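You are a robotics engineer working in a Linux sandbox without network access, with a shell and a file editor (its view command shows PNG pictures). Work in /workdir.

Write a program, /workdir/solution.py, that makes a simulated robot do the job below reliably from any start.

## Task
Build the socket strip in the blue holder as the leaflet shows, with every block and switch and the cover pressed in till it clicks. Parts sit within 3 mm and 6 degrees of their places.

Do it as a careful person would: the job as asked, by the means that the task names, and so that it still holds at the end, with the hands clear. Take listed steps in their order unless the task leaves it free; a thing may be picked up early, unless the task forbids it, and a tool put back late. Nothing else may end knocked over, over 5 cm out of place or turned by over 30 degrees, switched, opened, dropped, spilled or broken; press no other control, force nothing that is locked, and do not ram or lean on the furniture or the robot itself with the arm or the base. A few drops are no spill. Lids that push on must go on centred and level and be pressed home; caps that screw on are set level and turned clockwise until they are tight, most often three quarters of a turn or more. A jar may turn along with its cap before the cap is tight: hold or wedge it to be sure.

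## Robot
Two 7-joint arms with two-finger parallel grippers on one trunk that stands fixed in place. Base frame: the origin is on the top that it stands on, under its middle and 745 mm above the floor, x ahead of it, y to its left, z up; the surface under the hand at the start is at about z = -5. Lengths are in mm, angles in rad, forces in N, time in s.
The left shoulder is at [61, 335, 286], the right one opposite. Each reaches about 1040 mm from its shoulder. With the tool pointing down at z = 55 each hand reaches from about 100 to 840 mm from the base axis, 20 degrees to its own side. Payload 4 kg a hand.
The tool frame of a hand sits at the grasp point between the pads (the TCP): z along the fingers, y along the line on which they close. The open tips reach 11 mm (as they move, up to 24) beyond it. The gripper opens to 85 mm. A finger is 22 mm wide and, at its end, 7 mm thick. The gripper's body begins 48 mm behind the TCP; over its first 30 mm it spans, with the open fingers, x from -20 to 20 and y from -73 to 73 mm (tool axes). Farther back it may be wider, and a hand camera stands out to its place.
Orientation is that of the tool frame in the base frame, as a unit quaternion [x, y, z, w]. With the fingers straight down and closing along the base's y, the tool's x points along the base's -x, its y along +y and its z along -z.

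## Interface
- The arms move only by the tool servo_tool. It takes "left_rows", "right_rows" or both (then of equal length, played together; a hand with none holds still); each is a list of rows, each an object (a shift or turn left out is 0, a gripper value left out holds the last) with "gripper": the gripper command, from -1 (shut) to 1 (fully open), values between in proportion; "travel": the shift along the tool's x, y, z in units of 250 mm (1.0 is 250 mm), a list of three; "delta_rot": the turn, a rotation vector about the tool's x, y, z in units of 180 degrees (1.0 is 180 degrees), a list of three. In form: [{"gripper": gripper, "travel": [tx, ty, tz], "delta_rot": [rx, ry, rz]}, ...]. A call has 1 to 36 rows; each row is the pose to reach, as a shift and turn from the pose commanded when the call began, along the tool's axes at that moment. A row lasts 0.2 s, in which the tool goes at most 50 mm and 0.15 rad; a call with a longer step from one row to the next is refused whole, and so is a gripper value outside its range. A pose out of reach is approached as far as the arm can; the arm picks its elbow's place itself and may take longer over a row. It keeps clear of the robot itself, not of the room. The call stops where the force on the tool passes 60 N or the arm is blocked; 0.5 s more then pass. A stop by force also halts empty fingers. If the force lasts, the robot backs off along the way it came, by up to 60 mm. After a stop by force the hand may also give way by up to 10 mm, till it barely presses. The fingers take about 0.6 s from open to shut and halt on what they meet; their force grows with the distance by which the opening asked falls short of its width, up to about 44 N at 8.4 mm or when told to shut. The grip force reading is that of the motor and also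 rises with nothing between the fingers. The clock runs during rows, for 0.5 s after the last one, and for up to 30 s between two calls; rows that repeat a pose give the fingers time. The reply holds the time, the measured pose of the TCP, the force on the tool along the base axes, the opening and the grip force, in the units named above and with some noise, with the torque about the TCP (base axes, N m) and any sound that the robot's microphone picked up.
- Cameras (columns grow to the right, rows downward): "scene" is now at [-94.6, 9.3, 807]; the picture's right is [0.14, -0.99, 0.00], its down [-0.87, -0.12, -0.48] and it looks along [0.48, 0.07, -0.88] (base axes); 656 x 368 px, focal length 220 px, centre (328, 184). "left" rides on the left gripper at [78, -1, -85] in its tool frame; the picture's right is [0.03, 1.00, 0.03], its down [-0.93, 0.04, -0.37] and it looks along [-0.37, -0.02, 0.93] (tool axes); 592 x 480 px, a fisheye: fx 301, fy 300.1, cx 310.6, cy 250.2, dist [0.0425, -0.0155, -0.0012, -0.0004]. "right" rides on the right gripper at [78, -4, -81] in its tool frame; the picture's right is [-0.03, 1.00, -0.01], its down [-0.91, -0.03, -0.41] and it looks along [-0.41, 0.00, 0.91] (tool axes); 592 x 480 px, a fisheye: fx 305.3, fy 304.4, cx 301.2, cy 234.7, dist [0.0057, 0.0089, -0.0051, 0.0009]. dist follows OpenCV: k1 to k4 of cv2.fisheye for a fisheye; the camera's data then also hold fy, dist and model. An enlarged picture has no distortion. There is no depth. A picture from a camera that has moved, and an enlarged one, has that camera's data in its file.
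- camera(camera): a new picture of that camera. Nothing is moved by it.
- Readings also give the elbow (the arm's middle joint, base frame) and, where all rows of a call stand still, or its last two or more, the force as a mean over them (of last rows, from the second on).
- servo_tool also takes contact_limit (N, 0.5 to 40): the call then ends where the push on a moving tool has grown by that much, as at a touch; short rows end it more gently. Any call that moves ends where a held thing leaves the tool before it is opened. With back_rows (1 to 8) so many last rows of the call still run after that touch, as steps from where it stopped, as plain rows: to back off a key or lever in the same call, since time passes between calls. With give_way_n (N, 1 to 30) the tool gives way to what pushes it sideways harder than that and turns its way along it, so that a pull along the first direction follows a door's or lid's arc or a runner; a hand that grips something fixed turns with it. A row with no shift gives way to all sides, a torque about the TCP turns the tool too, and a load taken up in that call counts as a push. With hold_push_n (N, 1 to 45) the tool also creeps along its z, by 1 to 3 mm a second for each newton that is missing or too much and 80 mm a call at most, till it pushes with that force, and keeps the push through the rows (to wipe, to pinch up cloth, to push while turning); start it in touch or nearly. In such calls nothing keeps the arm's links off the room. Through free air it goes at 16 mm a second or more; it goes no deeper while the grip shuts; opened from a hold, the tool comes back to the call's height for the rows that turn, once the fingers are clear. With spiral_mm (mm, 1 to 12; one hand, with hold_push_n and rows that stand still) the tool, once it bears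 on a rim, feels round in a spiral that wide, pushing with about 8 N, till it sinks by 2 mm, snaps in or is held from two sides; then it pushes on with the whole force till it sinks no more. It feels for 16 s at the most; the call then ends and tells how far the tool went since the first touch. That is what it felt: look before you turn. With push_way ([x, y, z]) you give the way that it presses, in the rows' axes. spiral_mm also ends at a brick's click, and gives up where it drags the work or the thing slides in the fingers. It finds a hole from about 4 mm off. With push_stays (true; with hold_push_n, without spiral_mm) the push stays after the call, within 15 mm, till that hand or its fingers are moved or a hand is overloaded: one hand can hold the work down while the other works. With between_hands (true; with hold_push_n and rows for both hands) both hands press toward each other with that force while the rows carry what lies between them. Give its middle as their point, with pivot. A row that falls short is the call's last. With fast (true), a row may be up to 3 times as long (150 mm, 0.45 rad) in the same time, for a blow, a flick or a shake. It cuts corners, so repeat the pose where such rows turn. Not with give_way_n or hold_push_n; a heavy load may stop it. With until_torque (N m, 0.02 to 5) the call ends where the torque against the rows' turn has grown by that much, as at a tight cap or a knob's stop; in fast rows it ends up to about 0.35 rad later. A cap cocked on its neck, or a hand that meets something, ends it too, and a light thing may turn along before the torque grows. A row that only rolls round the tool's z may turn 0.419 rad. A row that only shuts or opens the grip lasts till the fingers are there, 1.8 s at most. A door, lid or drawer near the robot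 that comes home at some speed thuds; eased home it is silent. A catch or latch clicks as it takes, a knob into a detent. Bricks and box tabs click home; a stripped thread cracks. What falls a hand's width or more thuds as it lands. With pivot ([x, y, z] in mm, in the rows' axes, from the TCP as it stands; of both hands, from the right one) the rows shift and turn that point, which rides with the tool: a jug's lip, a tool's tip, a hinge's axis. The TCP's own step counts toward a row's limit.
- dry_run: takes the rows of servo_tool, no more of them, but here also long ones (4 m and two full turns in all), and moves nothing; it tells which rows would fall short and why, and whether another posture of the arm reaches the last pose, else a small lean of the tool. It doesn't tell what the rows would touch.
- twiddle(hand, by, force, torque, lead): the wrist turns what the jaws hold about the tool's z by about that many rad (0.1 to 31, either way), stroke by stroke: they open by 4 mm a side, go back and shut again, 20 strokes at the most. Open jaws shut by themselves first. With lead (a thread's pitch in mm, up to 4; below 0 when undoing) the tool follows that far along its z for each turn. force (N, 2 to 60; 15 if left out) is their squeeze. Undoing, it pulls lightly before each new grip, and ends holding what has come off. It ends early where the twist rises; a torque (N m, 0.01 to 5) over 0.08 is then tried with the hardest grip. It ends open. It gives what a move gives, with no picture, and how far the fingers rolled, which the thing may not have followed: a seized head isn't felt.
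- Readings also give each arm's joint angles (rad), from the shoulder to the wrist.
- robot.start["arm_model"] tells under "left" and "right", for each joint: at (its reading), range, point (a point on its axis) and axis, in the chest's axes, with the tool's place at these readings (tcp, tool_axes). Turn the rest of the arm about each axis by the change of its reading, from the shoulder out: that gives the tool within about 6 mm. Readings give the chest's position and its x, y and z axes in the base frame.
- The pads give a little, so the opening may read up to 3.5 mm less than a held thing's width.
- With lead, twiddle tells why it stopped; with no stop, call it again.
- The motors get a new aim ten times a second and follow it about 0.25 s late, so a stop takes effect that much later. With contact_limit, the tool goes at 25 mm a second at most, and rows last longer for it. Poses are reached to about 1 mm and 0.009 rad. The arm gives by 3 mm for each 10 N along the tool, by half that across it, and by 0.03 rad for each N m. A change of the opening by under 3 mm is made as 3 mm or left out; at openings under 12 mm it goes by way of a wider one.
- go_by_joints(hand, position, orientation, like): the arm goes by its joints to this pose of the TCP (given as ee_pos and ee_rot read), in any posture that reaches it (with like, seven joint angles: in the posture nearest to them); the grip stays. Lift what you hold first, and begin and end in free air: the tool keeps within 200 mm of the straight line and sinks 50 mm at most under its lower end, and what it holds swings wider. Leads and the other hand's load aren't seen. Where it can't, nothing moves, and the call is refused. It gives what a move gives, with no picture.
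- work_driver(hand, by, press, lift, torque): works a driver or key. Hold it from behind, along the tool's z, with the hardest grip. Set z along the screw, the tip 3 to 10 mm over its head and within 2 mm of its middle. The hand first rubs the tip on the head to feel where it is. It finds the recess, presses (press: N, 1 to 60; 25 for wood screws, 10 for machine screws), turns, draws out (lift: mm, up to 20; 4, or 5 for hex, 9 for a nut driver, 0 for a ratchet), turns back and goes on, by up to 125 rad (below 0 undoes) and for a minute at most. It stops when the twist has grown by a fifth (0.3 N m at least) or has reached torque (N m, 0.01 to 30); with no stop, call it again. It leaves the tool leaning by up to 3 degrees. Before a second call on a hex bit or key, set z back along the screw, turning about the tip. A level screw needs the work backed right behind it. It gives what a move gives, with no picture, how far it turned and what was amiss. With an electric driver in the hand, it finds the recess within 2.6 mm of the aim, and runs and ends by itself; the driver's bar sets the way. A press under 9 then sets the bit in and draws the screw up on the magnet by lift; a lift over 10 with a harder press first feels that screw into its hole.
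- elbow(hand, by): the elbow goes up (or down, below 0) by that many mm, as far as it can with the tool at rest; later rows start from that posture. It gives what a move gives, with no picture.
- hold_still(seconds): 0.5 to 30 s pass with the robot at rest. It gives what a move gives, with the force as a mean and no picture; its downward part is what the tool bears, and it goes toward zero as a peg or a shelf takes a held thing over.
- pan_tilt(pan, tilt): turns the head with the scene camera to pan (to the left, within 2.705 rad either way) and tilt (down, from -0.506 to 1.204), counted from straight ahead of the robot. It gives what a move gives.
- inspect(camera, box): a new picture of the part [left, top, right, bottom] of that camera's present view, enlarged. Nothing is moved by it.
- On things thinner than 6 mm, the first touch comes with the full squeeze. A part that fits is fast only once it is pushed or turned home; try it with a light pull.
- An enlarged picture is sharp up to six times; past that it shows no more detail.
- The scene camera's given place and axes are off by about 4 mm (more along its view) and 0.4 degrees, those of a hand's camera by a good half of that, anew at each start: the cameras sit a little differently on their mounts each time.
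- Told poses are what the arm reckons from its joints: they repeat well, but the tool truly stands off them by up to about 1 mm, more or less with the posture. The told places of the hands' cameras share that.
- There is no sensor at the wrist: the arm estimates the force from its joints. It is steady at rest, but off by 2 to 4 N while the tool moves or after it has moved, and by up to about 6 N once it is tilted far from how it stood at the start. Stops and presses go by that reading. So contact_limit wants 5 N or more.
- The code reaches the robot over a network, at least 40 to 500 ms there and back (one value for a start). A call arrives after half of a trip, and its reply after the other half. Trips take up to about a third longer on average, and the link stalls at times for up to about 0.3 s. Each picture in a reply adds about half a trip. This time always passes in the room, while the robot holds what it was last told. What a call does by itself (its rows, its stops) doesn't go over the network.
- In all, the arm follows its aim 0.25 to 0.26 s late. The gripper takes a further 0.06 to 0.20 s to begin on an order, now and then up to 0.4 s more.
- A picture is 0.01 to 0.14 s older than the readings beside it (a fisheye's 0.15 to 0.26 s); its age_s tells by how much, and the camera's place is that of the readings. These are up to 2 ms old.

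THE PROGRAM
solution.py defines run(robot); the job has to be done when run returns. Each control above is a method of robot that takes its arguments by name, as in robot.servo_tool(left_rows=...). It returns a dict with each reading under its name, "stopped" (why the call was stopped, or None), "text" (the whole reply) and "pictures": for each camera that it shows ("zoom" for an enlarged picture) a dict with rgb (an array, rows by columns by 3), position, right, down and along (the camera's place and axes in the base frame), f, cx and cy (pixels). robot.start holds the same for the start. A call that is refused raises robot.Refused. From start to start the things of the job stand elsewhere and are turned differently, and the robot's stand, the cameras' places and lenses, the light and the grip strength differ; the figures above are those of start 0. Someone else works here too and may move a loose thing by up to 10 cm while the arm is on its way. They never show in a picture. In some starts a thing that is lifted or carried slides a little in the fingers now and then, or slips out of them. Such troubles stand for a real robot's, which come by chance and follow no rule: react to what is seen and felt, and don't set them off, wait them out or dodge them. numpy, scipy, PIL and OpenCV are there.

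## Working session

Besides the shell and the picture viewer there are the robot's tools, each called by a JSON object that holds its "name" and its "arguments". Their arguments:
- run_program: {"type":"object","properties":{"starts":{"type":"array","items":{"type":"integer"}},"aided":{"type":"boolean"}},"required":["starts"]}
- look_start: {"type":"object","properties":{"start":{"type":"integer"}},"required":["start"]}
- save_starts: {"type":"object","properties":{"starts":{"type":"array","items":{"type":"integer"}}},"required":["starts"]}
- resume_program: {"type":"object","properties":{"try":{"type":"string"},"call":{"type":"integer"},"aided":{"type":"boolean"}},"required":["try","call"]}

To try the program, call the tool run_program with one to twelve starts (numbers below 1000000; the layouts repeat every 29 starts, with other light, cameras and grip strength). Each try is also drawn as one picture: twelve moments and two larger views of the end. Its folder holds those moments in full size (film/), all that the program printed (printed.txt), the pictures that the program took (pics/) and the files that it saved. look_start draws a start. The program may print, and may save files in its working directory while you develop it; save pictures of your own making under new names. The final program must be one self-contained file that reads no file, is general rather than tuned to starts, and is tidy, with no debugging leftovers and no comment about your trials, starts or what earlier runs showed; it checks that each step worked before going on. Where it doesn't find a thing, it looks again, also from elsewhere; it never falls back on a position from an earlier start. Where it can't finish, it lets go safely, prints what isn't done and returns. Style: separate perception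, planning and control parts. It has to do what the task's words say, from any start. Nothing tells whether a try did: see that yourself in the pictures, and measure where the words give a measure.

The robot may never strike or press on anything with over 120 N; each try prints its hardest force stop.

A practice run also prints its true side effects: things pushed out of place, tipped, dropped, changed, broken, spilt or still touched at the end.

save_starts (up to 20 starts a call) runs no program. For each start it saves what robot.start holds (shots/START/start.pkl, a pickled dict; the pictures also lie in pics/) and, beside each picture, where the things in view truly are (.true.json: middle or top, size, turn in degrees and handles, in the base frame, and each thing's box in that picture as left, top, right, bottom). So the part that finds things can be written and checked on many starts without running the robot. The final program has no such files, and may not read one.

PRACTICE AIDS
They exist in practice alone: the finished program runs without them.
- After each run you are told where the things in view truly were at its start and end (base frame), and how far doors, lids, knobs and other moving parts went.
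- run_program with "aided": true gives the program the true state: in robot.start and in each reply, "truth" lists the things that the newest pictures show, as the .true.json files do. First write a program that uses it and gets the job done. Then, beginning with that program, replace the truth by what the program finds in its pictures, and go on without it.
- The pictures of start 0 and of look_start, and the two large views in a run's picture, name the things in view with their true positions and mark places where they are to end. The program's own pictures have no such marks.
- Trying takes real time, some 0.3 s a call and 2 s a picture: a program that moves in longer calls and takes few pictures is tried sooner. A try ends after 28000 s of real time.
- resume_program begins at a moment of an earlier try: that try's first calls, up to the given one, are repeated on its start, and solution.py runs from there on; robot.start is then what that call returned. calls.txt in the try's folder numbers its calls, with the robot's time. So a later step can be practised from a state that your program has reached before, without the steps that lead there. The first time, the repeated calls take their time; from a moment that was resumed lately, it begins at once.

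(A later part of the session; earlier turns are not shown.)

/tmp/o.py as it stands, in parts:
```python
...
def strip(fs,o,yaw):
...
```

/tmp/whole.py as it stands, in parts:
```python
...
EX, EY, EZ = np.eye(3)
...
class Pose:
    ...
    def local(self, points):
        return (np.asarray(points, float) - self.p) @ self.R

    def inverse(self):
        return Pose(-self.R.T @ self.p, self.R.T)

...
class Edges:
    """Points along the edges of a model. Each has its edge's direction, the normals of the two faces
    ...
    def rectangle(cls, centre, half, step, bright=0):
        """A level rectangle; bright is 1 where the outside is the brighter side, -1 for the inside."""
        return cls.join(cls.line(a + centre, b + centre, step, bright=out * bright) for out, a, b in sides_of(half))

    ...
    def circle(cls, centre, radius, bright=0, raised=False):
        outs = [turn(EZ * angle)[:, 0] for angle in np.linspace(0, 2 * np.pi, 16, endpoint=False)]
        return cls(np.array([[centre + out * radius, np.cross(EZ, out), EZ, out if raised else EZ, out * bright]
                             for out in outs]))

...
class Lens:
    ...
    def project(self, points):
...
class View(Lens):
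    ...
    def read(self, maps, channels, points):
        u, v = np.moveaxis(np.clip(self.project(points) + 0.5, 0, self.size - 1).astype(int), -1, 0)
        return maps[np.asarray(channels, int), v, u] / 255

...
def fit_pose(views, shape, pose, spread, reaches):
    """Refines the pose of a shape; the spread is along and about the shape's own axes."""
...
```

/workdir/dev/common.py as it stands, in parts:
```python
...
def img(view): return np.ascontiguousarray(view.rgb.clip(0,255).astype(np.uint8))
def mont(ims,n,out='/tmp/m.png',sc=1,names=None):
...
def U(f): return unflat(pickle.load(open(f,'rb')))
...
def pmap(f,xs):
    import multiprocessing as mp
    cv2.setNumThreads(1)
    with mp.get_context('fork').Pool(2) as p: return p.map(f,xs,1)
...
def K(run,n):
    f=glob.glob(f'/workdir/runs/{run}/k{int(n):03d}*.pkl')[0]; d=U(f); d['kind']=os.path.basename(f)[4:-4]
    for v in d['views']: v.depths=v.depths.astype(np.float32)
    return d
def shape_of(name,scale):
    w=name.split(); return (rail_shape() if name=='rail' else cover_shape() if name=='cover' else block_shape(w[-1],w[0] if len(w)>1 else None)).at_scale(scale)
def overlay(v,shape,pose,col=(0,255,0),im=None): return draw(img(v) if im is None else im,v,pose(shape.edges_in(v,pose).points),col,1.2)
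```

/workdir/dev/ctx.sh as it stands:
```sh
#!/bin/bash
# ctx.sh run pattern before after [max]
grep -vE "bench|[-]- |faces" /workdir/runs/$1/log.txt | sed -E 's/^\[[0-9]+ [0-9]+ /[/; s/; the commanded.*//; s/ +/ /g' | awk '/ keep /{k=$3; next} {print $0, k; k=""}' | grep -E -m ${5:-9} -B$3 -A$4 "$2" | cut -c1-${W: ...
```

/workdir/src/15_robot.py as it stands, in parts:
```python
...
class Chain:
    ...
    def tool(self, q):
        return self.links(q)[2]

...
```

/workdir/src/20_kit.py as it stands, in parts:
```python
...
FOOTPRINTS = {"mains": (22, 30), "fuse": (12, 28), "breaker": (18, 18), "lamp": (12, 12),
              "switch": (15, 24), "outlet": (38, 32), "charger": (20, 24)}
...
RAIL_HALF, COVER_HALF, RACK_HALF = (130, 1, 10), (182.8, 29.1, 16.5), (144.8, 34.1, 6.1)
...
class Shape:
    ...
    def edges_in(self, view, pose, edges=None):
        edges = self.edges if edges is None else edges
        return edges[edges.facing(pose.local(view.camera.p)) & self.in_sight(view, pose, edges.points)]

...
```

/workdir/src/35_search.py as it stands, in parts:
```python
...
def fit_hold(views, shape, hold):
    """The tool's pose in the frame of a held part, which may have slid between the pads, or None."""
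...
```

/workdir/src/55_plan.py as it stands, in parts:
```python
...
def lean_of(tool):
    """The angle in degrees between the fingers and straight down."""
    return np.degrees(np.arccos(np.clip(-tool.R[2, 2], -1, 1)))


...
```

View /workdir/runs/020_start4/film.png

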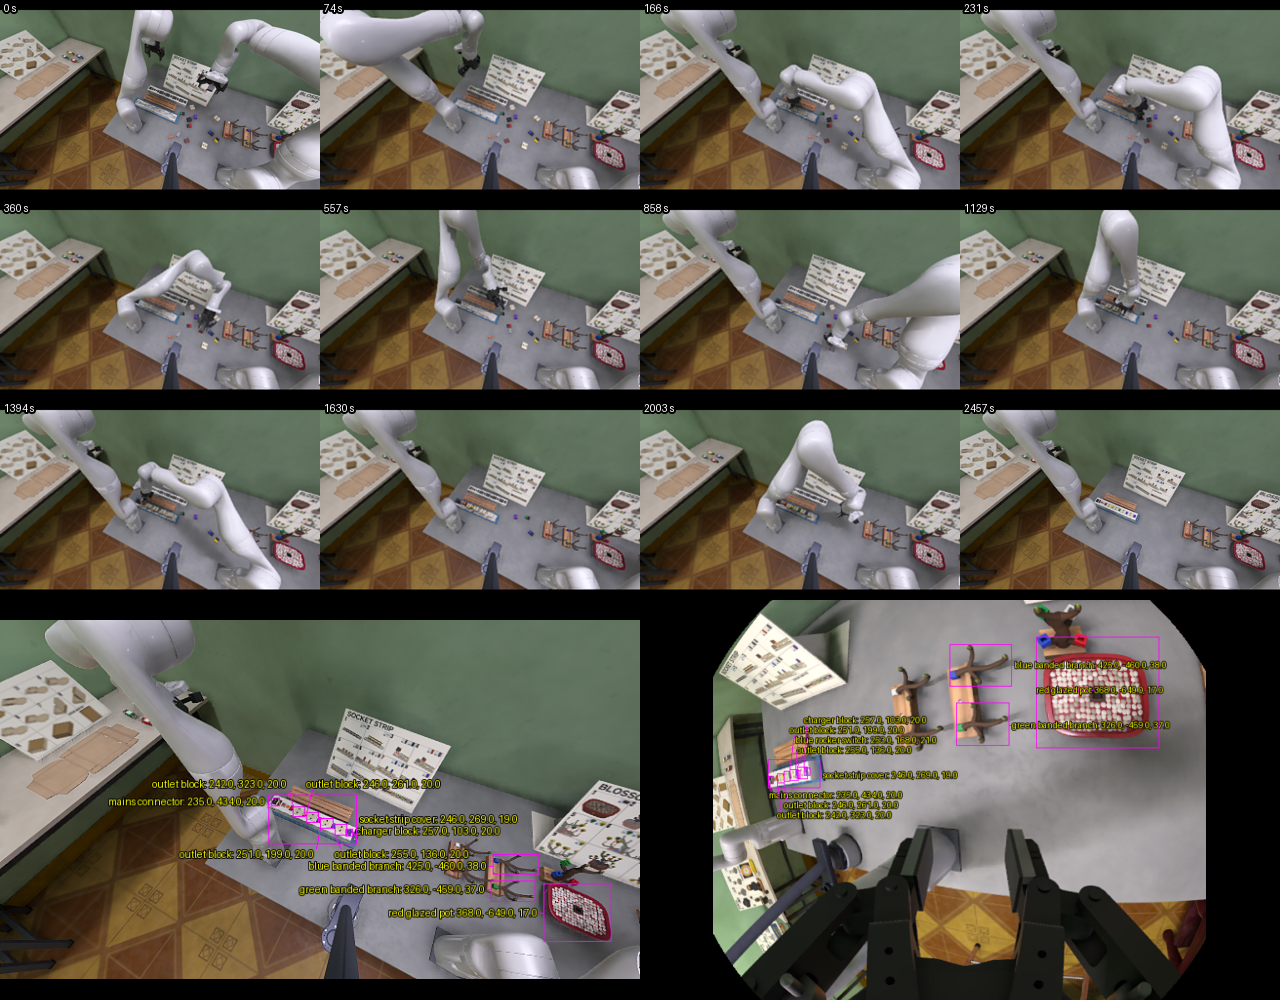

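```bash
cd /workdir && cat > dev/holdtest.py <<'EOF'
exec(open('/workdir/dev/common.py').read())
LOG=[]
def log(*a): LOG.append(a)
def kind_of(shape):
    h=shape.half
    if h[0]>150: return 'cover',h[0]/COVER_HALF[0]
    if h[0]>100: return 'rail',h[0]/RAIL_HALF[0]
    sc=h[2]/17
    return min(FOOTPRINTS,key=lambda k:np.abs(np.array(FOOTPRINTS[k])/2*sc-h[:2]).sum()),sc
def f(fn):
    d=U(fn); V=d['views']
    for v in V: v.depths=v.depths.astype(np.float32)
    shape,h=d['extra']; k,sc=kind_of(shape); shape=shape_of('red switch' if k=='switch' else k,sc)
    exp=V[0].tool@h.inverse(); r=fit_hold(V,shape,h)
    T=[t for t in d['truth'] if k in t['name']]
    if not T: return f'{fn} {k} no truth'
    t=min(T,key=lambda t:np.linalg.norm(np.array(t['centre'])-exp.p))
    tr=V[0].tool.local(np.array(t['centre']))-h.inverse().p
    return f"{fn.split('/')[-2][9:]} {fn.split('/')[-1][1:4]} {k:8s}{V[0].side[0]} ax{np.abs(h.R[:,1]).argmax()} lean{lean_of(h):4.0f} true {tr.round(1)} fit {(r.inverse().p-h.inverse().p).round(1) if r else None} {LOG[-1][1]}"
if __name__=='__main__':
    fs=sorted(glob.glob(f'/workdir/runs/{sys.argv[1]}/k*hold.pkl'))
    out=pmap(f,fs)
    for o in sorted(out,key=lambda o:o.split()[2]):
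        if len(sys.argv)<3 or o.split()[2] in sys.argv[2:]: print(o)
EOF
python dev/holdtest.py '020*' switch lamp cover | cut -c1-200; python - <<'EOF'
import pickle
d=pickle.load(open('/workdir/runs/020_start0/k026hold.pkl','rb')); print(d['truth'][:3])
EOF
```

```text
0 096 cover   r ax1 lean  20 true [0.8 0.7 1.2] fit [ 0.2 -0.1  0.3] [(0.81, [0.2, -0.1, 0.3], np.float64(-0.3)), (0.77, [0.3, -0.1, 0.3], np.float64(-0.4))]
3 091 cover   l ax1 lean  20 true [0.  0.3 3. ] fit [ 0.3 -0.   1.9] [(0.99, [0.3, -0.0, 1.9], np.float64(-0.1)), (0.95, [0.1, 0.1, 2.2], np.float64(-0.2))]
4 106 cover   r ax1 lean   0 true [-0.1  0.   1.4] fit [-0.3 -0.2  0.5] [(0.84, [-0.3, -0.2, 0.5], np.float64(-0.1)), (0.8, [-0.3, -0.1, 0.5], np.float64(-0.1))]
5 087 cover   r ax1 lean   0 true [ 1.  -0.2  0.5] fit [0.5 0.1 0.3] [(0.92, [0.5, 0.1, 0.3], np.float64(0.1)), (0.88, [0.5, 0.1, 0.3], np.float64(0.1))]
0 032 lamp    r ax0 lean  63 true [ 0.3 -0.6  0.3] fit [-0.  -0.  -0.2] [(0.9, [-0.0, -0.0, -0.2], np.float64(0.1)), (0.87, [1.0, -0.1, -1.6], np.float64(0.5))]
0 034 lamp    l ax1 lean   0 true [-1.2  0.1  0.1] fit [-0.5  0.3 -0.4] [(0.91, [-0.5, 0.3, -0.4], np.float64(0.3)), (0.86, [-0.0, 0.2, -1.1], np.float64(0.0))]
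3 035 lamp    r ax1 lean  50 true [-0.7  0.4  2.4] fit [0.7 0.2 0.2] [(0.7, [-0.0, 0.2, 0.1], np.float64(-0.2)), (0.86, [0.7, 0.2, 0.2], np.float64(-0.6))]
3 037 lamp    l ax1 lean   0 true [-0.2  0.9  2.7] fit [ 0.  -0.3  1.5] [(0.88, [0.4, -0.3, 0.3], np.float64(1.2)), (0.92, [0.0, -0.3, 1.5], np.float64(0.4))]
4 038 lamp    l ax1 lean  50 true [ 1.6 -0.8 -1.2] fit [ 2.8 -0.1 -3.1] [(0.9, [0.2, 0.1, 0.1], np.float64(-0.2)), (0.9, [2.8, -0.1, -3.1], np.float64(0.2))]
4 040 lamp    r ax1 lean  10 true [-0.9 -0.1 -0.1] fit [-0.7  0.3 -1.1] [(0.79, [0.2, 0.3, 0.1], np.float64(-0.1)), (0.85, [-0.7, 0.3, -1.1], np.float64(-0.1))]
5 030 lamp    r ax1 lean  40 true [0.1 0.4 1.8] fit [0.1 0.4 0.1] [(0.93, [0.1, 0.4, 0.1], np.float64(-1.0)), (0.89, [0.2, 0.4, 0.1], np.float64(-1.2))]
5 032 lamp    r ax1 lean   0 true [0.9 0.4 0.8] fit [ 0.1 -0.3  0.1] [(0.93, [0.1, -0.3, 0.1], np.float64(-0.0)), (0.86, [-0.1, -0.4, 0.5], np.float64(0.1))]
7 039 lamp    l ax1 lean  40 true [ 0.6 -0.5  0.8] fit [ 1.7 -0.2 -2. ] [(0.89, [0.4, -0.2, 0.2], np.float64(-1.1)), (0.89, [1.7, -0.2, -2.0], np.float64(7.8))]
7 041 lamp    l ax1 lean  20 true [-0.4 -0.5 -0.9] fit [ 0.5  0.1 -2.2] [(0.77, [-0.3, 0.1, -0.2], np.float64(-1.5)), (0.88, [0.5, 0.1, -2.2], np.float64(-0.5))]
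0 050 switch  r ax1 lean  50 true [ 1.1 -0.1 -0. ] fit [ 0.3 -0.  -0.1] [(0.91, [0.3, -0.0, -0.1], np.float64(0.2)), (0.82, [-1.5, 0.0, 2.9], np.float64(-2.5))]
0 052 switch  l ax1 lean   0 true [-0.1 -0.3 -0.7] fit [ 2.  -0.  -2.3] [(0.84, [0.4, -0.1, 0.1], np.float64(0.9)), (0.87, [2.0, -0.0, -2.3], np.float64(-0.8))]
0 056 switch  l ax1 lean   0 true [-0.2  0.2 -0.7] fit [ 0.  -0.1 -0.1] [(0.88, [0.0, -0.1, -0.1], np.float64(0.2)), (0.88, [2.7, -0.2, -4.7], np.float64(-1.2))]
0 060 switch  r ax1 lean  50 true [ 0.6 -0.2 -0.4] fit [-0.1 -0.1 -1.2] [(0.74, [-0.3, 0.0, -0.1], np.float64(-2.1)), (0.87, [-0.1, -0.1, -1.2], np.float64(0.0))]
0 062 switch  r ax1 lean  10 true [ 0.7  0.3 -0.8] fit [ 0.3  0.  -0. ] [(0.91, [0.3, 0.0, -0.0], np.float64(0.1)), (0.87, [1.2, 0.1, -1.3], np.float64(-0.3))]
0 067 switch  l ax1 lean  40 true [-1.2 -0.1 -0.8] fit [ 0.1 -0.  -0.1] [(0.87, [0.1, -0.0, -0.1], np.float64(0.7)), (0.86, [0.9, -0.2, -1.4], np.float64(-0.8))]
0 069 switch  r ax0 lean   0 true [-0.6  0.5 -0.3] fit [ 2.7 -0.2 -4.7] [(0.88, [0.2, -0.0, -0.0], np.float64(-0.3)), (0.9, [2.7, -0.2, -4.7], np.float64(-1.6))]
0 073 switch  r ax0 lean   0 true [ 0.7  0.1 -1.3] fit [ 3.4 -0.1 -5.3] [(0.88, [0.3, 0.1, 0.1], np.float64(-0.4)), (0.9, [3.4, -0.1, -5.3], np.float64(-1.9))]
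0 077 switch  r ax0 lean   0 true [-0.5  0.4 -0.5] fit [ 3.  -0.2 -5.6] [(0.87, [-0.0, -0.2, -0.1], np.float64(-0.2)), (0.88, [3.0, -0.2, -5.6], np.float64(-1.8))]
0 081 switch  r ax0 lean   0 true [ 0.6  0.3 -0.3] fit [0.4 0.4 0.2] [(0.86, [0.4, 0.4, 0.2], np.float64(-0.4)), (0.85, [3.2, -0.1, -4.8], np.float64(-1.8))]
0 085 switch  r ax1 lean  50 true [ 0.2 -0.2  0.3] fit [ 0.  -0.1 -0.3] [(0.91, [0.0, -0.1, -0.3], np.float64(0.4)), (0.87, [0.3, -0.1, -0.7], np.float64(0.4))]
0 087 switch  r ax1 lean   0 true [ 1.4  0.7 -0.6] fit [ 0.6 -0.1  0.4] [(0.89, [0.6, -0.1, 0.4], np.float64(1.2)), (0.86, [2.2, 0.1, -2.0], np.float64(-0.3))]
3 053 switch  l ax1 lean  80 true [1.3 0.3 2.4] fit [ 0.2 -0.1  1.4] [(0.75, [0.2, -0.1, 0.3], np.float64(-1.1)), (0.84, [0.2, -0.1, 1.4], np.float64(-0.0))]
3 055 switch  l ax1 lean  50 true [1.8 0.1 1.7] fit [ 1.6 -0.1  0.6] [(0.44, [0.3, -0.1, 0.0], np.float64(-0.2)), (0.88, [1.6, -0.1, 0.6], np.float64(-0.2))]
3 057 switch  l ax1 lean   0 true [-0.3  1.   0.5] fit [ 0.3 -0.1  0. ] [(0.85, [0.3, -0.1, 0.0], np.float64(0.8)), (0.82, [1.2, -0.0, -1.1], np.float64(-0.6))]
3 061 switch  l ax1 lean  50 true [1.7 0.4 1.3] fit [ 1.3 -0.1  1. ] [(0.42, [0.2, -0.1, -0.0], np.float64(-0.5)), (0.89, [1.3, -0.1, 1.0], np.float64(0.0))]
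3 063 switch  l ax1 lean  10 true [0.3 0.1 1.8] fit [0.2 0.  1.6] [(0.77, [0.4, 0.0, 0.2], np.float64(2.8)), (0.85, [0.2, 0.0, 1.6], np.float64(-0.3))]
3 067 switch  l ax1 lean  50 true [2.8 0.1 1.1] fit [ 0.9 -0.1  0.2] [(0.91, [0.9, -0.1, 0.2], np.float64(0.4)), (0.8, [-0.8, 0.1, 3.2], np.float64(-2.3))]
3 069 switch  l ax0 lean  10 true [ 0.5 -0.5  1.2] fit [ 0.3 -0.   0.2] [(0.93, [0.3, -0.0, 0.2], np.float64(-0.2)), (0.89, [0.5, -0.0, -0.0], np.float64(-0.4))]
3 073 switch  l ax1 lean  50 true [-0.5 -0.9  1.6] fit [ 0.5 -0.2  1.1] [(0.6, [0.2, -0.1, -0.1], np.float64(0.6)), (0.83, [0.5, -0.2, 1.1], np.float64(-0.3))]
3 075 switch  l ax1 lean  10 true [-0.5 -1.5  0.5] fit [0.1 0.  0.1] [(0.89, [0.1, 0.0, 0.1], np.float64(-0.0)), (0.85, [0.5, 0.1, -0.5], np.float64(-0.2))]
4 057 switch  l ax1 lean  50 true [ 2.5  0.2 -2.2] fit [ 1.  -0.2  2.4] [(0.73, [-0.2, -0.3, 0.1], np.float64(-1.8)), (0.7, [-0.6, -0.2, 0.5], np.float64(-1.9))]
4 059 switch  r ax1 lean   0 true [-4.4 -0.2 -0.9] fit [ 4.2  0.1 -5.3] [(0.61, [0.2, -0.2, 0.1], np.float64(0.3)), (0.73, [-0.9, -0.2, -1.9], np.float64(-13.1))]
4 064 switch  r ax1 lean  10 true [ 0.3 -0.  -1.3] fit [ 0.  0. -0.] [(0.91, [0.0, 0.0, -0.0], np.float64(0.1)), (0.87, [1.5, 0.1, -2.5], np.float64(-0.3))]
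4 068 switch  l ax1 lean  50 true [ 3.2 -0.5 -0.5] fit [ 0.3 -0.1 -0.2] [(0.91, [0.3, -0.1, -0.2], np.float64(0.1)), (0.87, [0.8, -0.1, -0.9], np.float64(0.3))]
4 070 switch  l ax0 lean  10 true [ 1.6  0.5 -0.5] fit [ 1.1 -0.  -0.1] [(0.88, [0.7, 0.0, 0.3], np.float64(1.3)), (0.89, [1.1, -0.0, -0.1], np.float64(-0.1))]
4 074 switch  l ax1 lean 117 true [-0.8 -0.6  0.6] fit [-0.   0.  -0.4] [(0.84, [-0.0, 0.0, -0.4], np.float64(0.2)), (0.79, [0.4, -0.1, -0.9], np.float64(0.4))]
4 079 switch  l ax1 lean  50 true [ 0.2 -0.5 -0. ] fit [ 0.5 -0.1  0.2] [(0.82, [0.5, -0.1, 0.2], np.float64(-0.2)), (0.78, [0.6, -0.1, 0.1], np.float64(-0.4))]
4 081 switch  l ax1 lean  10 true [ 0.5 -0.8 -1.9] fit [-0.2 -0.1  0.2] [(0.88, [-0.2, -0.1, 0.2], np.float64(0.5)), (0.84, [-0.5, -0.1, 0.7], np.float64(1.1))]
4 085 switch  l ax1 lean  50 true [ 0.1 -0.1 -0.5] fit [ 0.6 -0.3  0.1] [(0.81, [0.6, -0.3, 0.1], np.float64(-0.1)), (0.78, [0.8, -0.3, -0.2], np.float64(-0.7))]
4 087 switch  l ax1 lean   0 true [-0.1 -0.6 -1.5] fit [ 1.6 -0.1 -3.6] [(0.83, [-0.5, -0.3, -0.2], np.float64(0.1)), (0.85, [1.6, -0.1, -3.6], np.float64(-1.1))]
4 091 switch  l ax0 lean   0 true [ 0.3 -1.1 -2. ] fit [-0.1 -0.4 -0.1] [(0.87, [-0.1, -0.4, -0.1], np.float64(0.2)), (0.85, [3.4, -0.2, -6.3], np.float64(-1.6))]
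5 048 switch  r ax1 lean  90 true [-1.9 -0.2  1.3] fit [-0.1  0.   0.7] [(0.91, [-0.1, 0.0, 0.7], np.float64(0.3)), (0.86, [-0.3, -0.0, 1.1], np.float64(0.3))]
5 050 switch  r ax1 lean  40 true [-1.5  0.1 -1.6] fit [-0.4 -0.1 -0.3] [(0.9, [-0.4, -0.1, -0.3], np.float64(0.2)), (0.85, [-0.5, -0.1, -0.2], np.float64(0.4))]
5 052 switch  r ax1 lean   0 true [ 0.7  1.1 -1.3] fit [ 2.2  0.1 -2.9] [(0.83, [0.2, 0.1, 0.1], np.float64(0.9)), (0.86, [2.2, 0.1, -2.9], np.float64(-1.1))]
5 056 switch  r ax1 lean  50 true [ 2.6 -0.1 -0.3] fit [0.4 0.2 0.2] [(0.91, [0.4, 0.2, 0.2], np.float64(0.2)), (0.87, [1.3, 0.1, -0.9], np.float64(0.4))]
5 058 switch  r ax1 lean   0 true [ 0.6 -0.3 -1.4] fit [0.1 0.1 0.1] [(0.86, [0.1, 0.1, 0.1], np.float64(0.4)), (0.81, [1.9, 0.1, -3.1], np.float64(0.1))]
5 062 switch  r ax1 lean  50 true [ 2.  -0.1 -1.1] fit [ 0.5  0.1 -0.2] [(0.91, [0.5, 0.1, -0.2], np.float64(0.2)), (0.7, [1.4, 0.0, -0.8], np.float64(-0.9))]
5 064 switch  r ax1 lean   0 true [-1.1  0.5 -1.1] fit [ 0.6 -0.  -2.3] [(0.85, [-0.5, -0.1, -0.5], np.float64(-0.3)), (0.85, [0.6, -0.0, -2.3], np.float64(-0.9))]
5 068 switch  l ax1 lean  50 true [1.2 0.2 0.2] fit [ 0.1 -0.  -0.5] [(0.91, [0.1, -0.0, -0.5], np.float64(0.2)), (0.87, [0.5, -0.0, -1.0], np.float64(0.2))]
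5 070 switch  l ax1 lean   0 true [-1.3  0.7 -0.5] fit [ 1.  -0.1 -3.5] [(0.82, [-0.7, 0.2, -0.6], np.float64(-0.4)), (0.86, [1.0, -0.1, -3.5], np.float64(-1.4))]
5 074 switch  l ax1 lean   0 true [-0.  -0.5 -0.7] fit [ 2.2 -0.1 -3.1] [(0.85, [0.2, 0.2, -0.1], np.float64(0.9)), (0.86, [2.2, -0.1, -3.1], np.float64(-1.2))]
5 078 switch  l ax1 lean  10 true [-1.1  0.1 -0.4] fit [-0.5  0.1 -0.3] [(0.89, [-0.5, 0.1, -0.3], np.float64(-0.1)), (0.85, [1.1, -0.1, -3.1], np.float64(-1.4))]
7 057 switch  r ax1 lean 110 true [-2.3 -0.2  0.1] fit [-1.3  0.  -0.7] [(0.38, [-0.2, -0.0, 0.1], np.float64(-0.1)), (0.76, [-1.3, 0.0, -0.7], np.float64(-0.3))]
[{'name': 'brass contact rail', 'centre': [292.0, 381.0, 12.0], 'size': [244.0, 2.0, 19.0], 'yaw': -92.0, 'tilt': 0, 'foot_top_z': [2.0, 21.0]}, {'name': 'brass contact rail', 'centre': [250.0, 383.0, 12.0], 'size': [244.0, 2.0, 19.0], 'yaw': -92.0, 'tilt': 4, 'foot_top_z': [2.0, 21.0]}, {'name': 'mains connector', 'centre': [277.0, 537.0, 18.0], 'size': [21.0, 28.0, 32.0], 'yaw': -92.0, 'tilt': 0, 'foot_top_z': [2.0, 34.0]}]
```

```bash
cd /workdir && cat > /tmp/a.py <<'EOF'
exec(open('/workdir/dev/common.py').read())
ims=[];names=[]
for run,n in (('020_start0',69),('020_start0',52),('020_start4',59),('020_start4',57),('020_start4',38),('020_start7',41)):
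    d=K(run,n); shape,h=d['extra']; v=d['views'][0]
    ims.append(overlay(v,shape,v.tool@h.inverse())); names.append(f'{run} {n} as planned')
    t=min(d['truth'],key=lambda t:np.linalg.norm(np.array(t['centre'])-v.tool.p)); print(t)
mont(ims,3,sc=1,names=names)
EOF
python /tmp/a.py
```

```text
{'name': 'green rocker switch', 'centre': [270.0, 346.0, 81.0], 'size': [14.0, 23.0, 35.0], 'yaw': -92.0, 'tilt': 0, 'foot_top_z': [64.0, 98.0]}
{'name': 'red rocker switch', 'centre': [274.0, 463.0, 81.0], 'size': [14.0, 23.0, 35.0], 'yaw': -92.0, 'tilt': 0, 'foot_top_z': [64.0, 98.0]}
{'name': 'red rocker switch', 'centre': [239.0, 351.0, 80.0], 'size': [15.0, 24.0, 37.0], 'yaw': -86.0, 'tilt': 0, 'foot_top_z': [62.0, 99.0]}
{'name': 'red rocker switch', 'centre': [380.0, -129.0, 88.0], 'size': [15.0, 24.0, 37.0], 'yaw': -131.0, 'tilt': 0, 'foot_top_z': [69.0, 106.0]}
{'name': 'pilot lamp', 'centre': [128.0, -74.0, 86.0], 'size': [12.0, 12.0, 34.0], 'yaw': 3.0, 'tilt': 1, 'foot_top_z': [69.0, 103.0]}
{'name': 'pilot lamp', 'centre': [252.0, 267.0, 82.0], 'size': [11.0, 11.0, 32.0], 'yaw': -94.0, 'tilt': 0, 'foot_top_z': [66.0, 98.0]}
```

View /tmp/m.png

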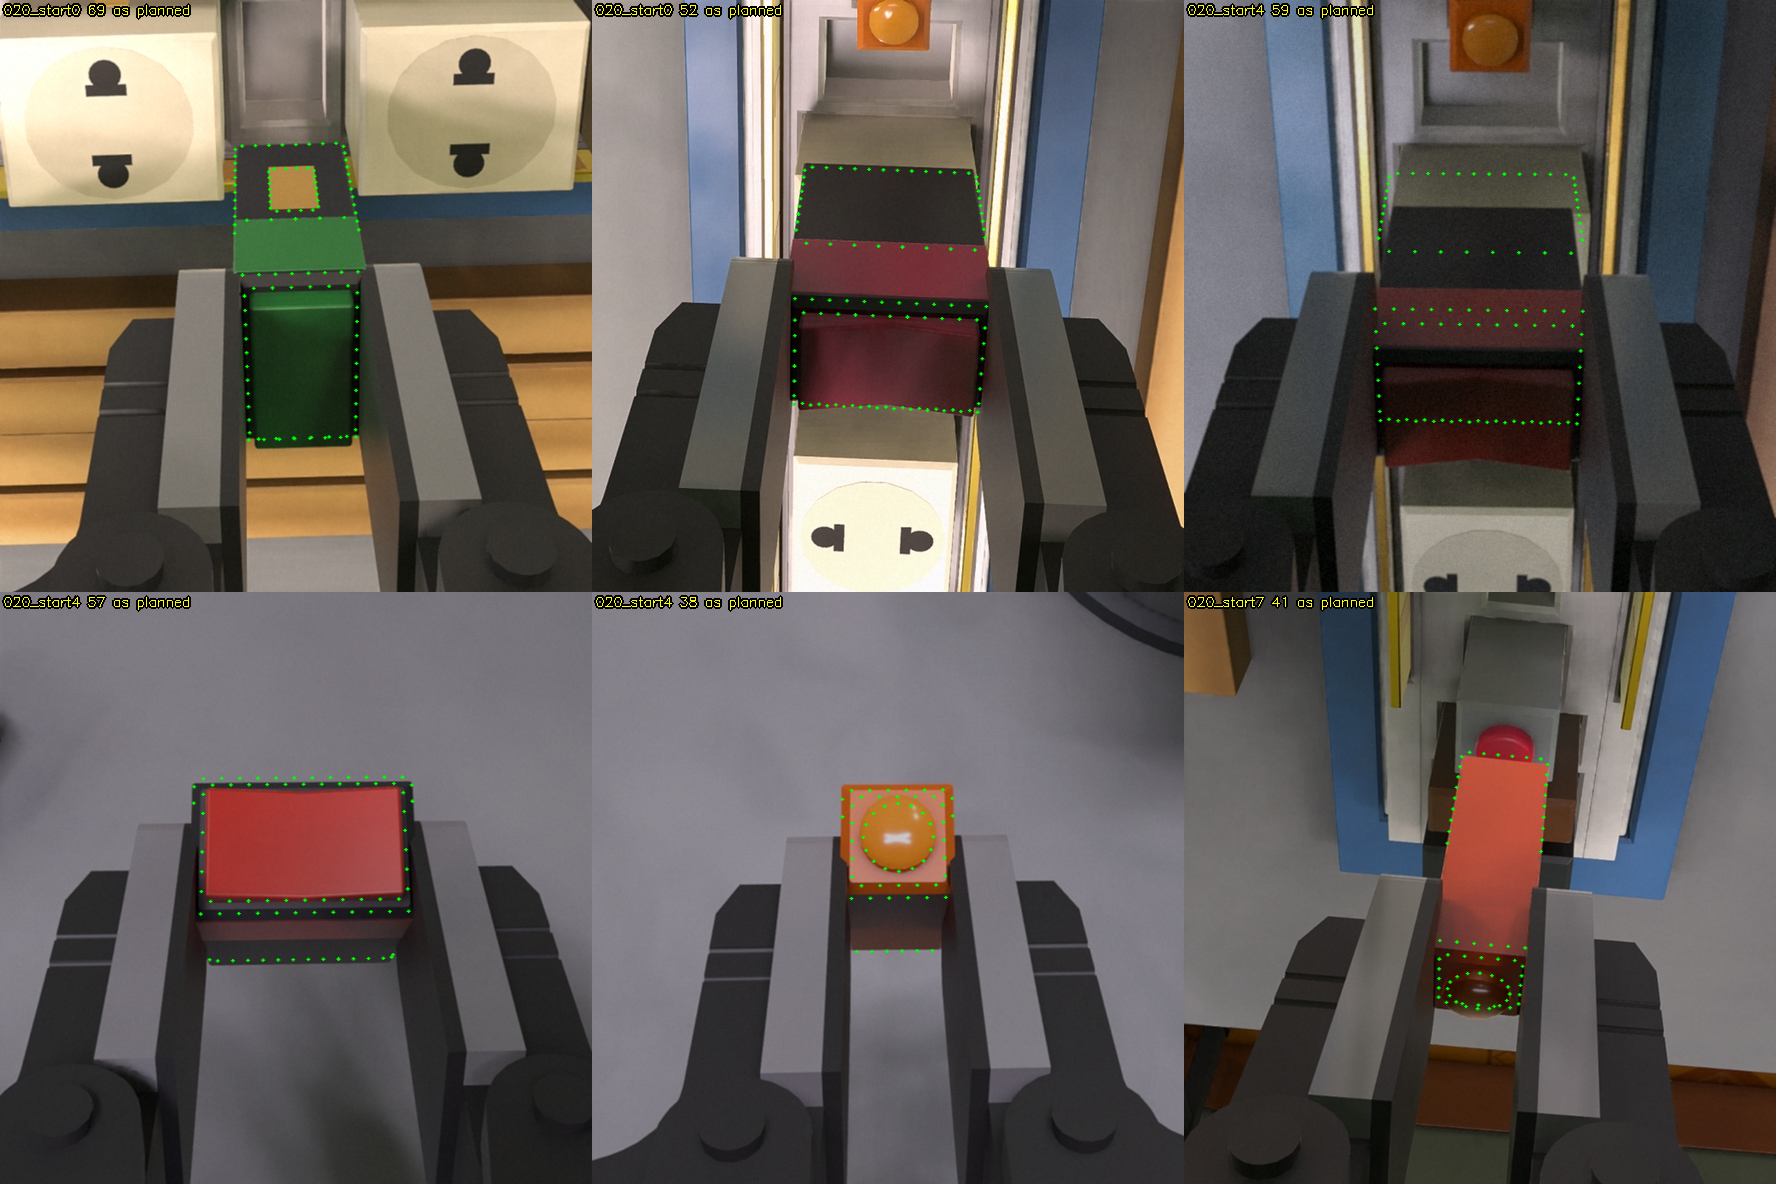

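```bash
cd /workdir && python dev/holdtest.py '020*' rail mains fuse breaker outlet charger | sed 's/np.float64//g' > /tmp/h.txt; python - <<'EOF'
import re,numpy as np
for l in open('/tmp/h.txt'):
    m=re.search(r'true \[(.*?)\] fit (\[(.*?)\]|None)',l)
    if not m: print(l[:100]); continue
    t=np.array(m.group(1).split(),float); f=np.array(m.group(3).split(),float) if m.group(3) else t*0+99
    if np.abs(t).max()>2.5 or np.abs(t-f).max()>2: print(l.strip()[:170])
EOF
wc -l /tmp/h.txt; for r in 020_start4 020_start5; do W=150 dev/ctx.sh $r 'EVENT.*left the tool' 3 0; done; grep -n "left the tool" runs/015*/log.txt | cut -c1-150
```

```text
4 024 breaker l ax1 lean  50 true [ 2.8 -0.8 -0.9] fit [ 0.6 -0.1 -0.1] [(0.89, [0.6, -0.1, -0.1], (0.1)), (0.8, [1.6, -0.1, -1.4], (0.5))]
3 086 charger l ax1 lean  40 true [-0.4 -1.4  2.7] fit [-0.1 -0.3  0.5] [(0.91, [-0.1, -0.3, 0.5], (-0.9)), (0.87, [-0.5, -0.2, 1.0], (-0.8))]
3 088 charger l ax1 lean   0 true [-0.5  0.8  2.6] fit [ 0.5 -0.   0.7] [(0.95, [0.5, -0.0, 0.7], (-0.3)), (0.91, [0.3, -0.0, 1.0], (-0.2))]
3 022 fuse    r ax1 lean  50 true [-1.4 -0.6  3.8] fit [-0.2 -0.1  0.6] [(0.85, [-0.2, -0.1, 0.6], (-1.1)), (0.82, [-1.0, -0.1, 2.1], (-0.2))]
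3 024 fuse    l ax1 lean   0 true [-0.7 -1.6  2.8] fit [ 0.2 -0.1  0.3] [(0.95, [0.2, -0.1, 0.3], (-0.2)), (0.91, [-0.3, -0.2, 1.0], (0.1))]
3 015 mains   l ax1 lean  50 true [1.  0.1 3. ] fit [ 0.3 -0.1  0.9] [(0.93, [0.3, -0.1, 0.9], (-0.2)), (0.89, [0.1, -0.1, 1.2], (-0.2))]
3 017 mains   l ax1 lean   0 true [0.7 0.4 2.9] fit [ 0.7 -0.   1.5] [(0.48, [0.1, -0.0, 0.0], (0.0)), (0.88, [0.7, -0.0, 1.5], (-0.1))]
3 046 outlet  r ax1 lean   0 true [ 0. -0.  3.] fit [ 0.1 -0.   1.4] [(0.73, [0.3, -0.1, 0.4], (2.2)), (0.85, [0.1, -0.0, 1.4], (-0.1))]
3 049 outlet  l ax1 lean  10 true [-0.8 -1.3  4.2] fit [-0.1 -0.   1. ] [(0.9, [-0.1, -0.0, 1.0], (-0.3)), (0.85, [-0.6, -0.1, 2.1], (0.1))]
3 004 rail    r ax1 lean  20 true [0.3 0.6 3.2] fit [1.4 0.  0.7] [(0.88, [-0.0, 0.0, 0.0], (-0.0)), (0.92, [1.4, 0.0, 0.7], (-0.1))]
3 007 rail    r ax1 lean  10 true [1.4 1.1 4.2] fit [-0.  0.  0.] [(0.86, [-0.0, 0.0, 0.0], (-0.0)), (0.82, [-0.7, -0.1, 3.7], (-0.7))]
75 /tmp/h.txt
[c258] confirm breaker 1 0.84 [ 0.72 -0.17 0. ] 0.17 True at [151.93 20.06 4.17] k023confirm
[c262] grip 18.08 17.9 
[c272] hold [(0.89, [0.6, -0.1, -0.1], 0.1), (0.8, [1.6, -0.1, -1.4], 0.5)] k024hold
[c273] EVENT servo_tool stopped in row 3 (left hand): the held thing left the tool 
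--
[c862] route green switch 97.67 82 [('l', 40, 24, 0, 398, -128), ('l', 50, 24, 0, 236, -20), ('l', 10, 24, 5, 236, -20), ('l', 10, 24, 5, 247, 231)] 
[c867] confirm green switch 1 0.85 [-0.5 0.43 -0. ] 0.78 True at [ 397.5 -127.57 2.4 ] k075confirm
[c874] grip 24.1 23.9 
[c875] EVENT servo_tool stopped in row 5 (left hand): the held thing left the tool 
--
[c1086] route charger 88.59 28 [('l', 40, 24, 0, 347, -43), ('l', 50, 24, 0, 380, -182), ('l', 0, 24, 0, 380, -182), ('l', 0, 24, 0, 257, 104)] 
[c1090] confirm charger 1 0.77 [ 1.23 -0.05 0. ] 0.15 True at [348.51 -43.07 4.54] k094confirm
[c1097] grip 24.1 23.9 
[c1102] EVENT go_by_joints stopped (left hand): the held thing left the tool 
--
[c1185] route charger 46.71 34 [('l', 0, 24, 0, 418, -37), ('l', 0, 24, 0, 256, 104)] k099survey
[c1189] confirm charger 1 0.85 [0.29 0.33 0. ] 0.19 True at [418.09 -37.15 11.94] k100confirm
[c1196] grip 24.1 23.9 
[c1198] EVENT go_by_joints stopped (left hand): the held thing left the tool 
--
[c1304] push 15 [245.7 269.9 59.1] [-0.1, -2.2, 14.0] False 0.61 
[c1305] EVENT servo_tool None snap 
[c1305] push 28 [245.6 269.3 58.1] [-0.2, -0.8, 27.0] True 0.66 
[c1306] EVENT servo_tool stopped in row 5 (right hand): the held thing left the tool 
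[c992] push 28 [262.9 113.7 55.7] [-0.5, -1.3, 27.6] False 0.91 
[c993] EVENT servo_tool None snap 
[c993] push 38 [263. 113.4 54.4] [1.2, -1.7, 38.0] True 0.77 
[c994] EVENT servo_tool stopped in row 5 (right hand): the held thing left the tool 
runs/015_start5/log.txt:115:[988 810 c410] EVENT servo_tool stopped in row 8 (left hand): the held thing left the tool; the commanded pose is now the 
```

```bash
cd /workdir && cat > /tmp/a.py <<'EOF'
exec(open('/workdir/dev/common.py').read())
ims=[];names=[]
for run,n in (('020_start0',69),('020_start0',62),('020_start0',60),('020_start3',69),('020_start5',48),('020_start3',57)):
    d=K(run,n); shape,h=d['extra']; v=d['views'][0]; sc=shape.half[2]/17
    pose=fit_pose([v],shape,v.tool@h.inverse(),[.3,.3,.3,.01,.01,.01],(1,.6))[0]
    c=v.project(pose.p+0).astype(int); R=165
    im=cv2.resize(np.pad(img(v),((R,R),(R,R),(0,0)))[c[1]:c[1]+2*R,c[0]:c[0]+2*R],None,fx=2,fy=2,interpolation=cv2.INTER_CUBIC)
    def dots(pts,col):
        for p in (v.project(pose(pts))-c+R+.5)*2-.5: cv2.circle(im,(int(p[0]*8),int(p[1]*8)),10,col,-1,cv2.LINE_AA,3)
    dots(shape.edges_in(v,pose).points,(0,255,0))
    dots(Edges.rectangle(EZ*19.7,(6,10.5),1.5).points*sc,(255,255,255))
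    ims.append(im); names.append(f'{run} {n}')
mont(ims,3,sc=.9,names=names)
EOF
python /tmp/a.py
```

```text
(no output)
```

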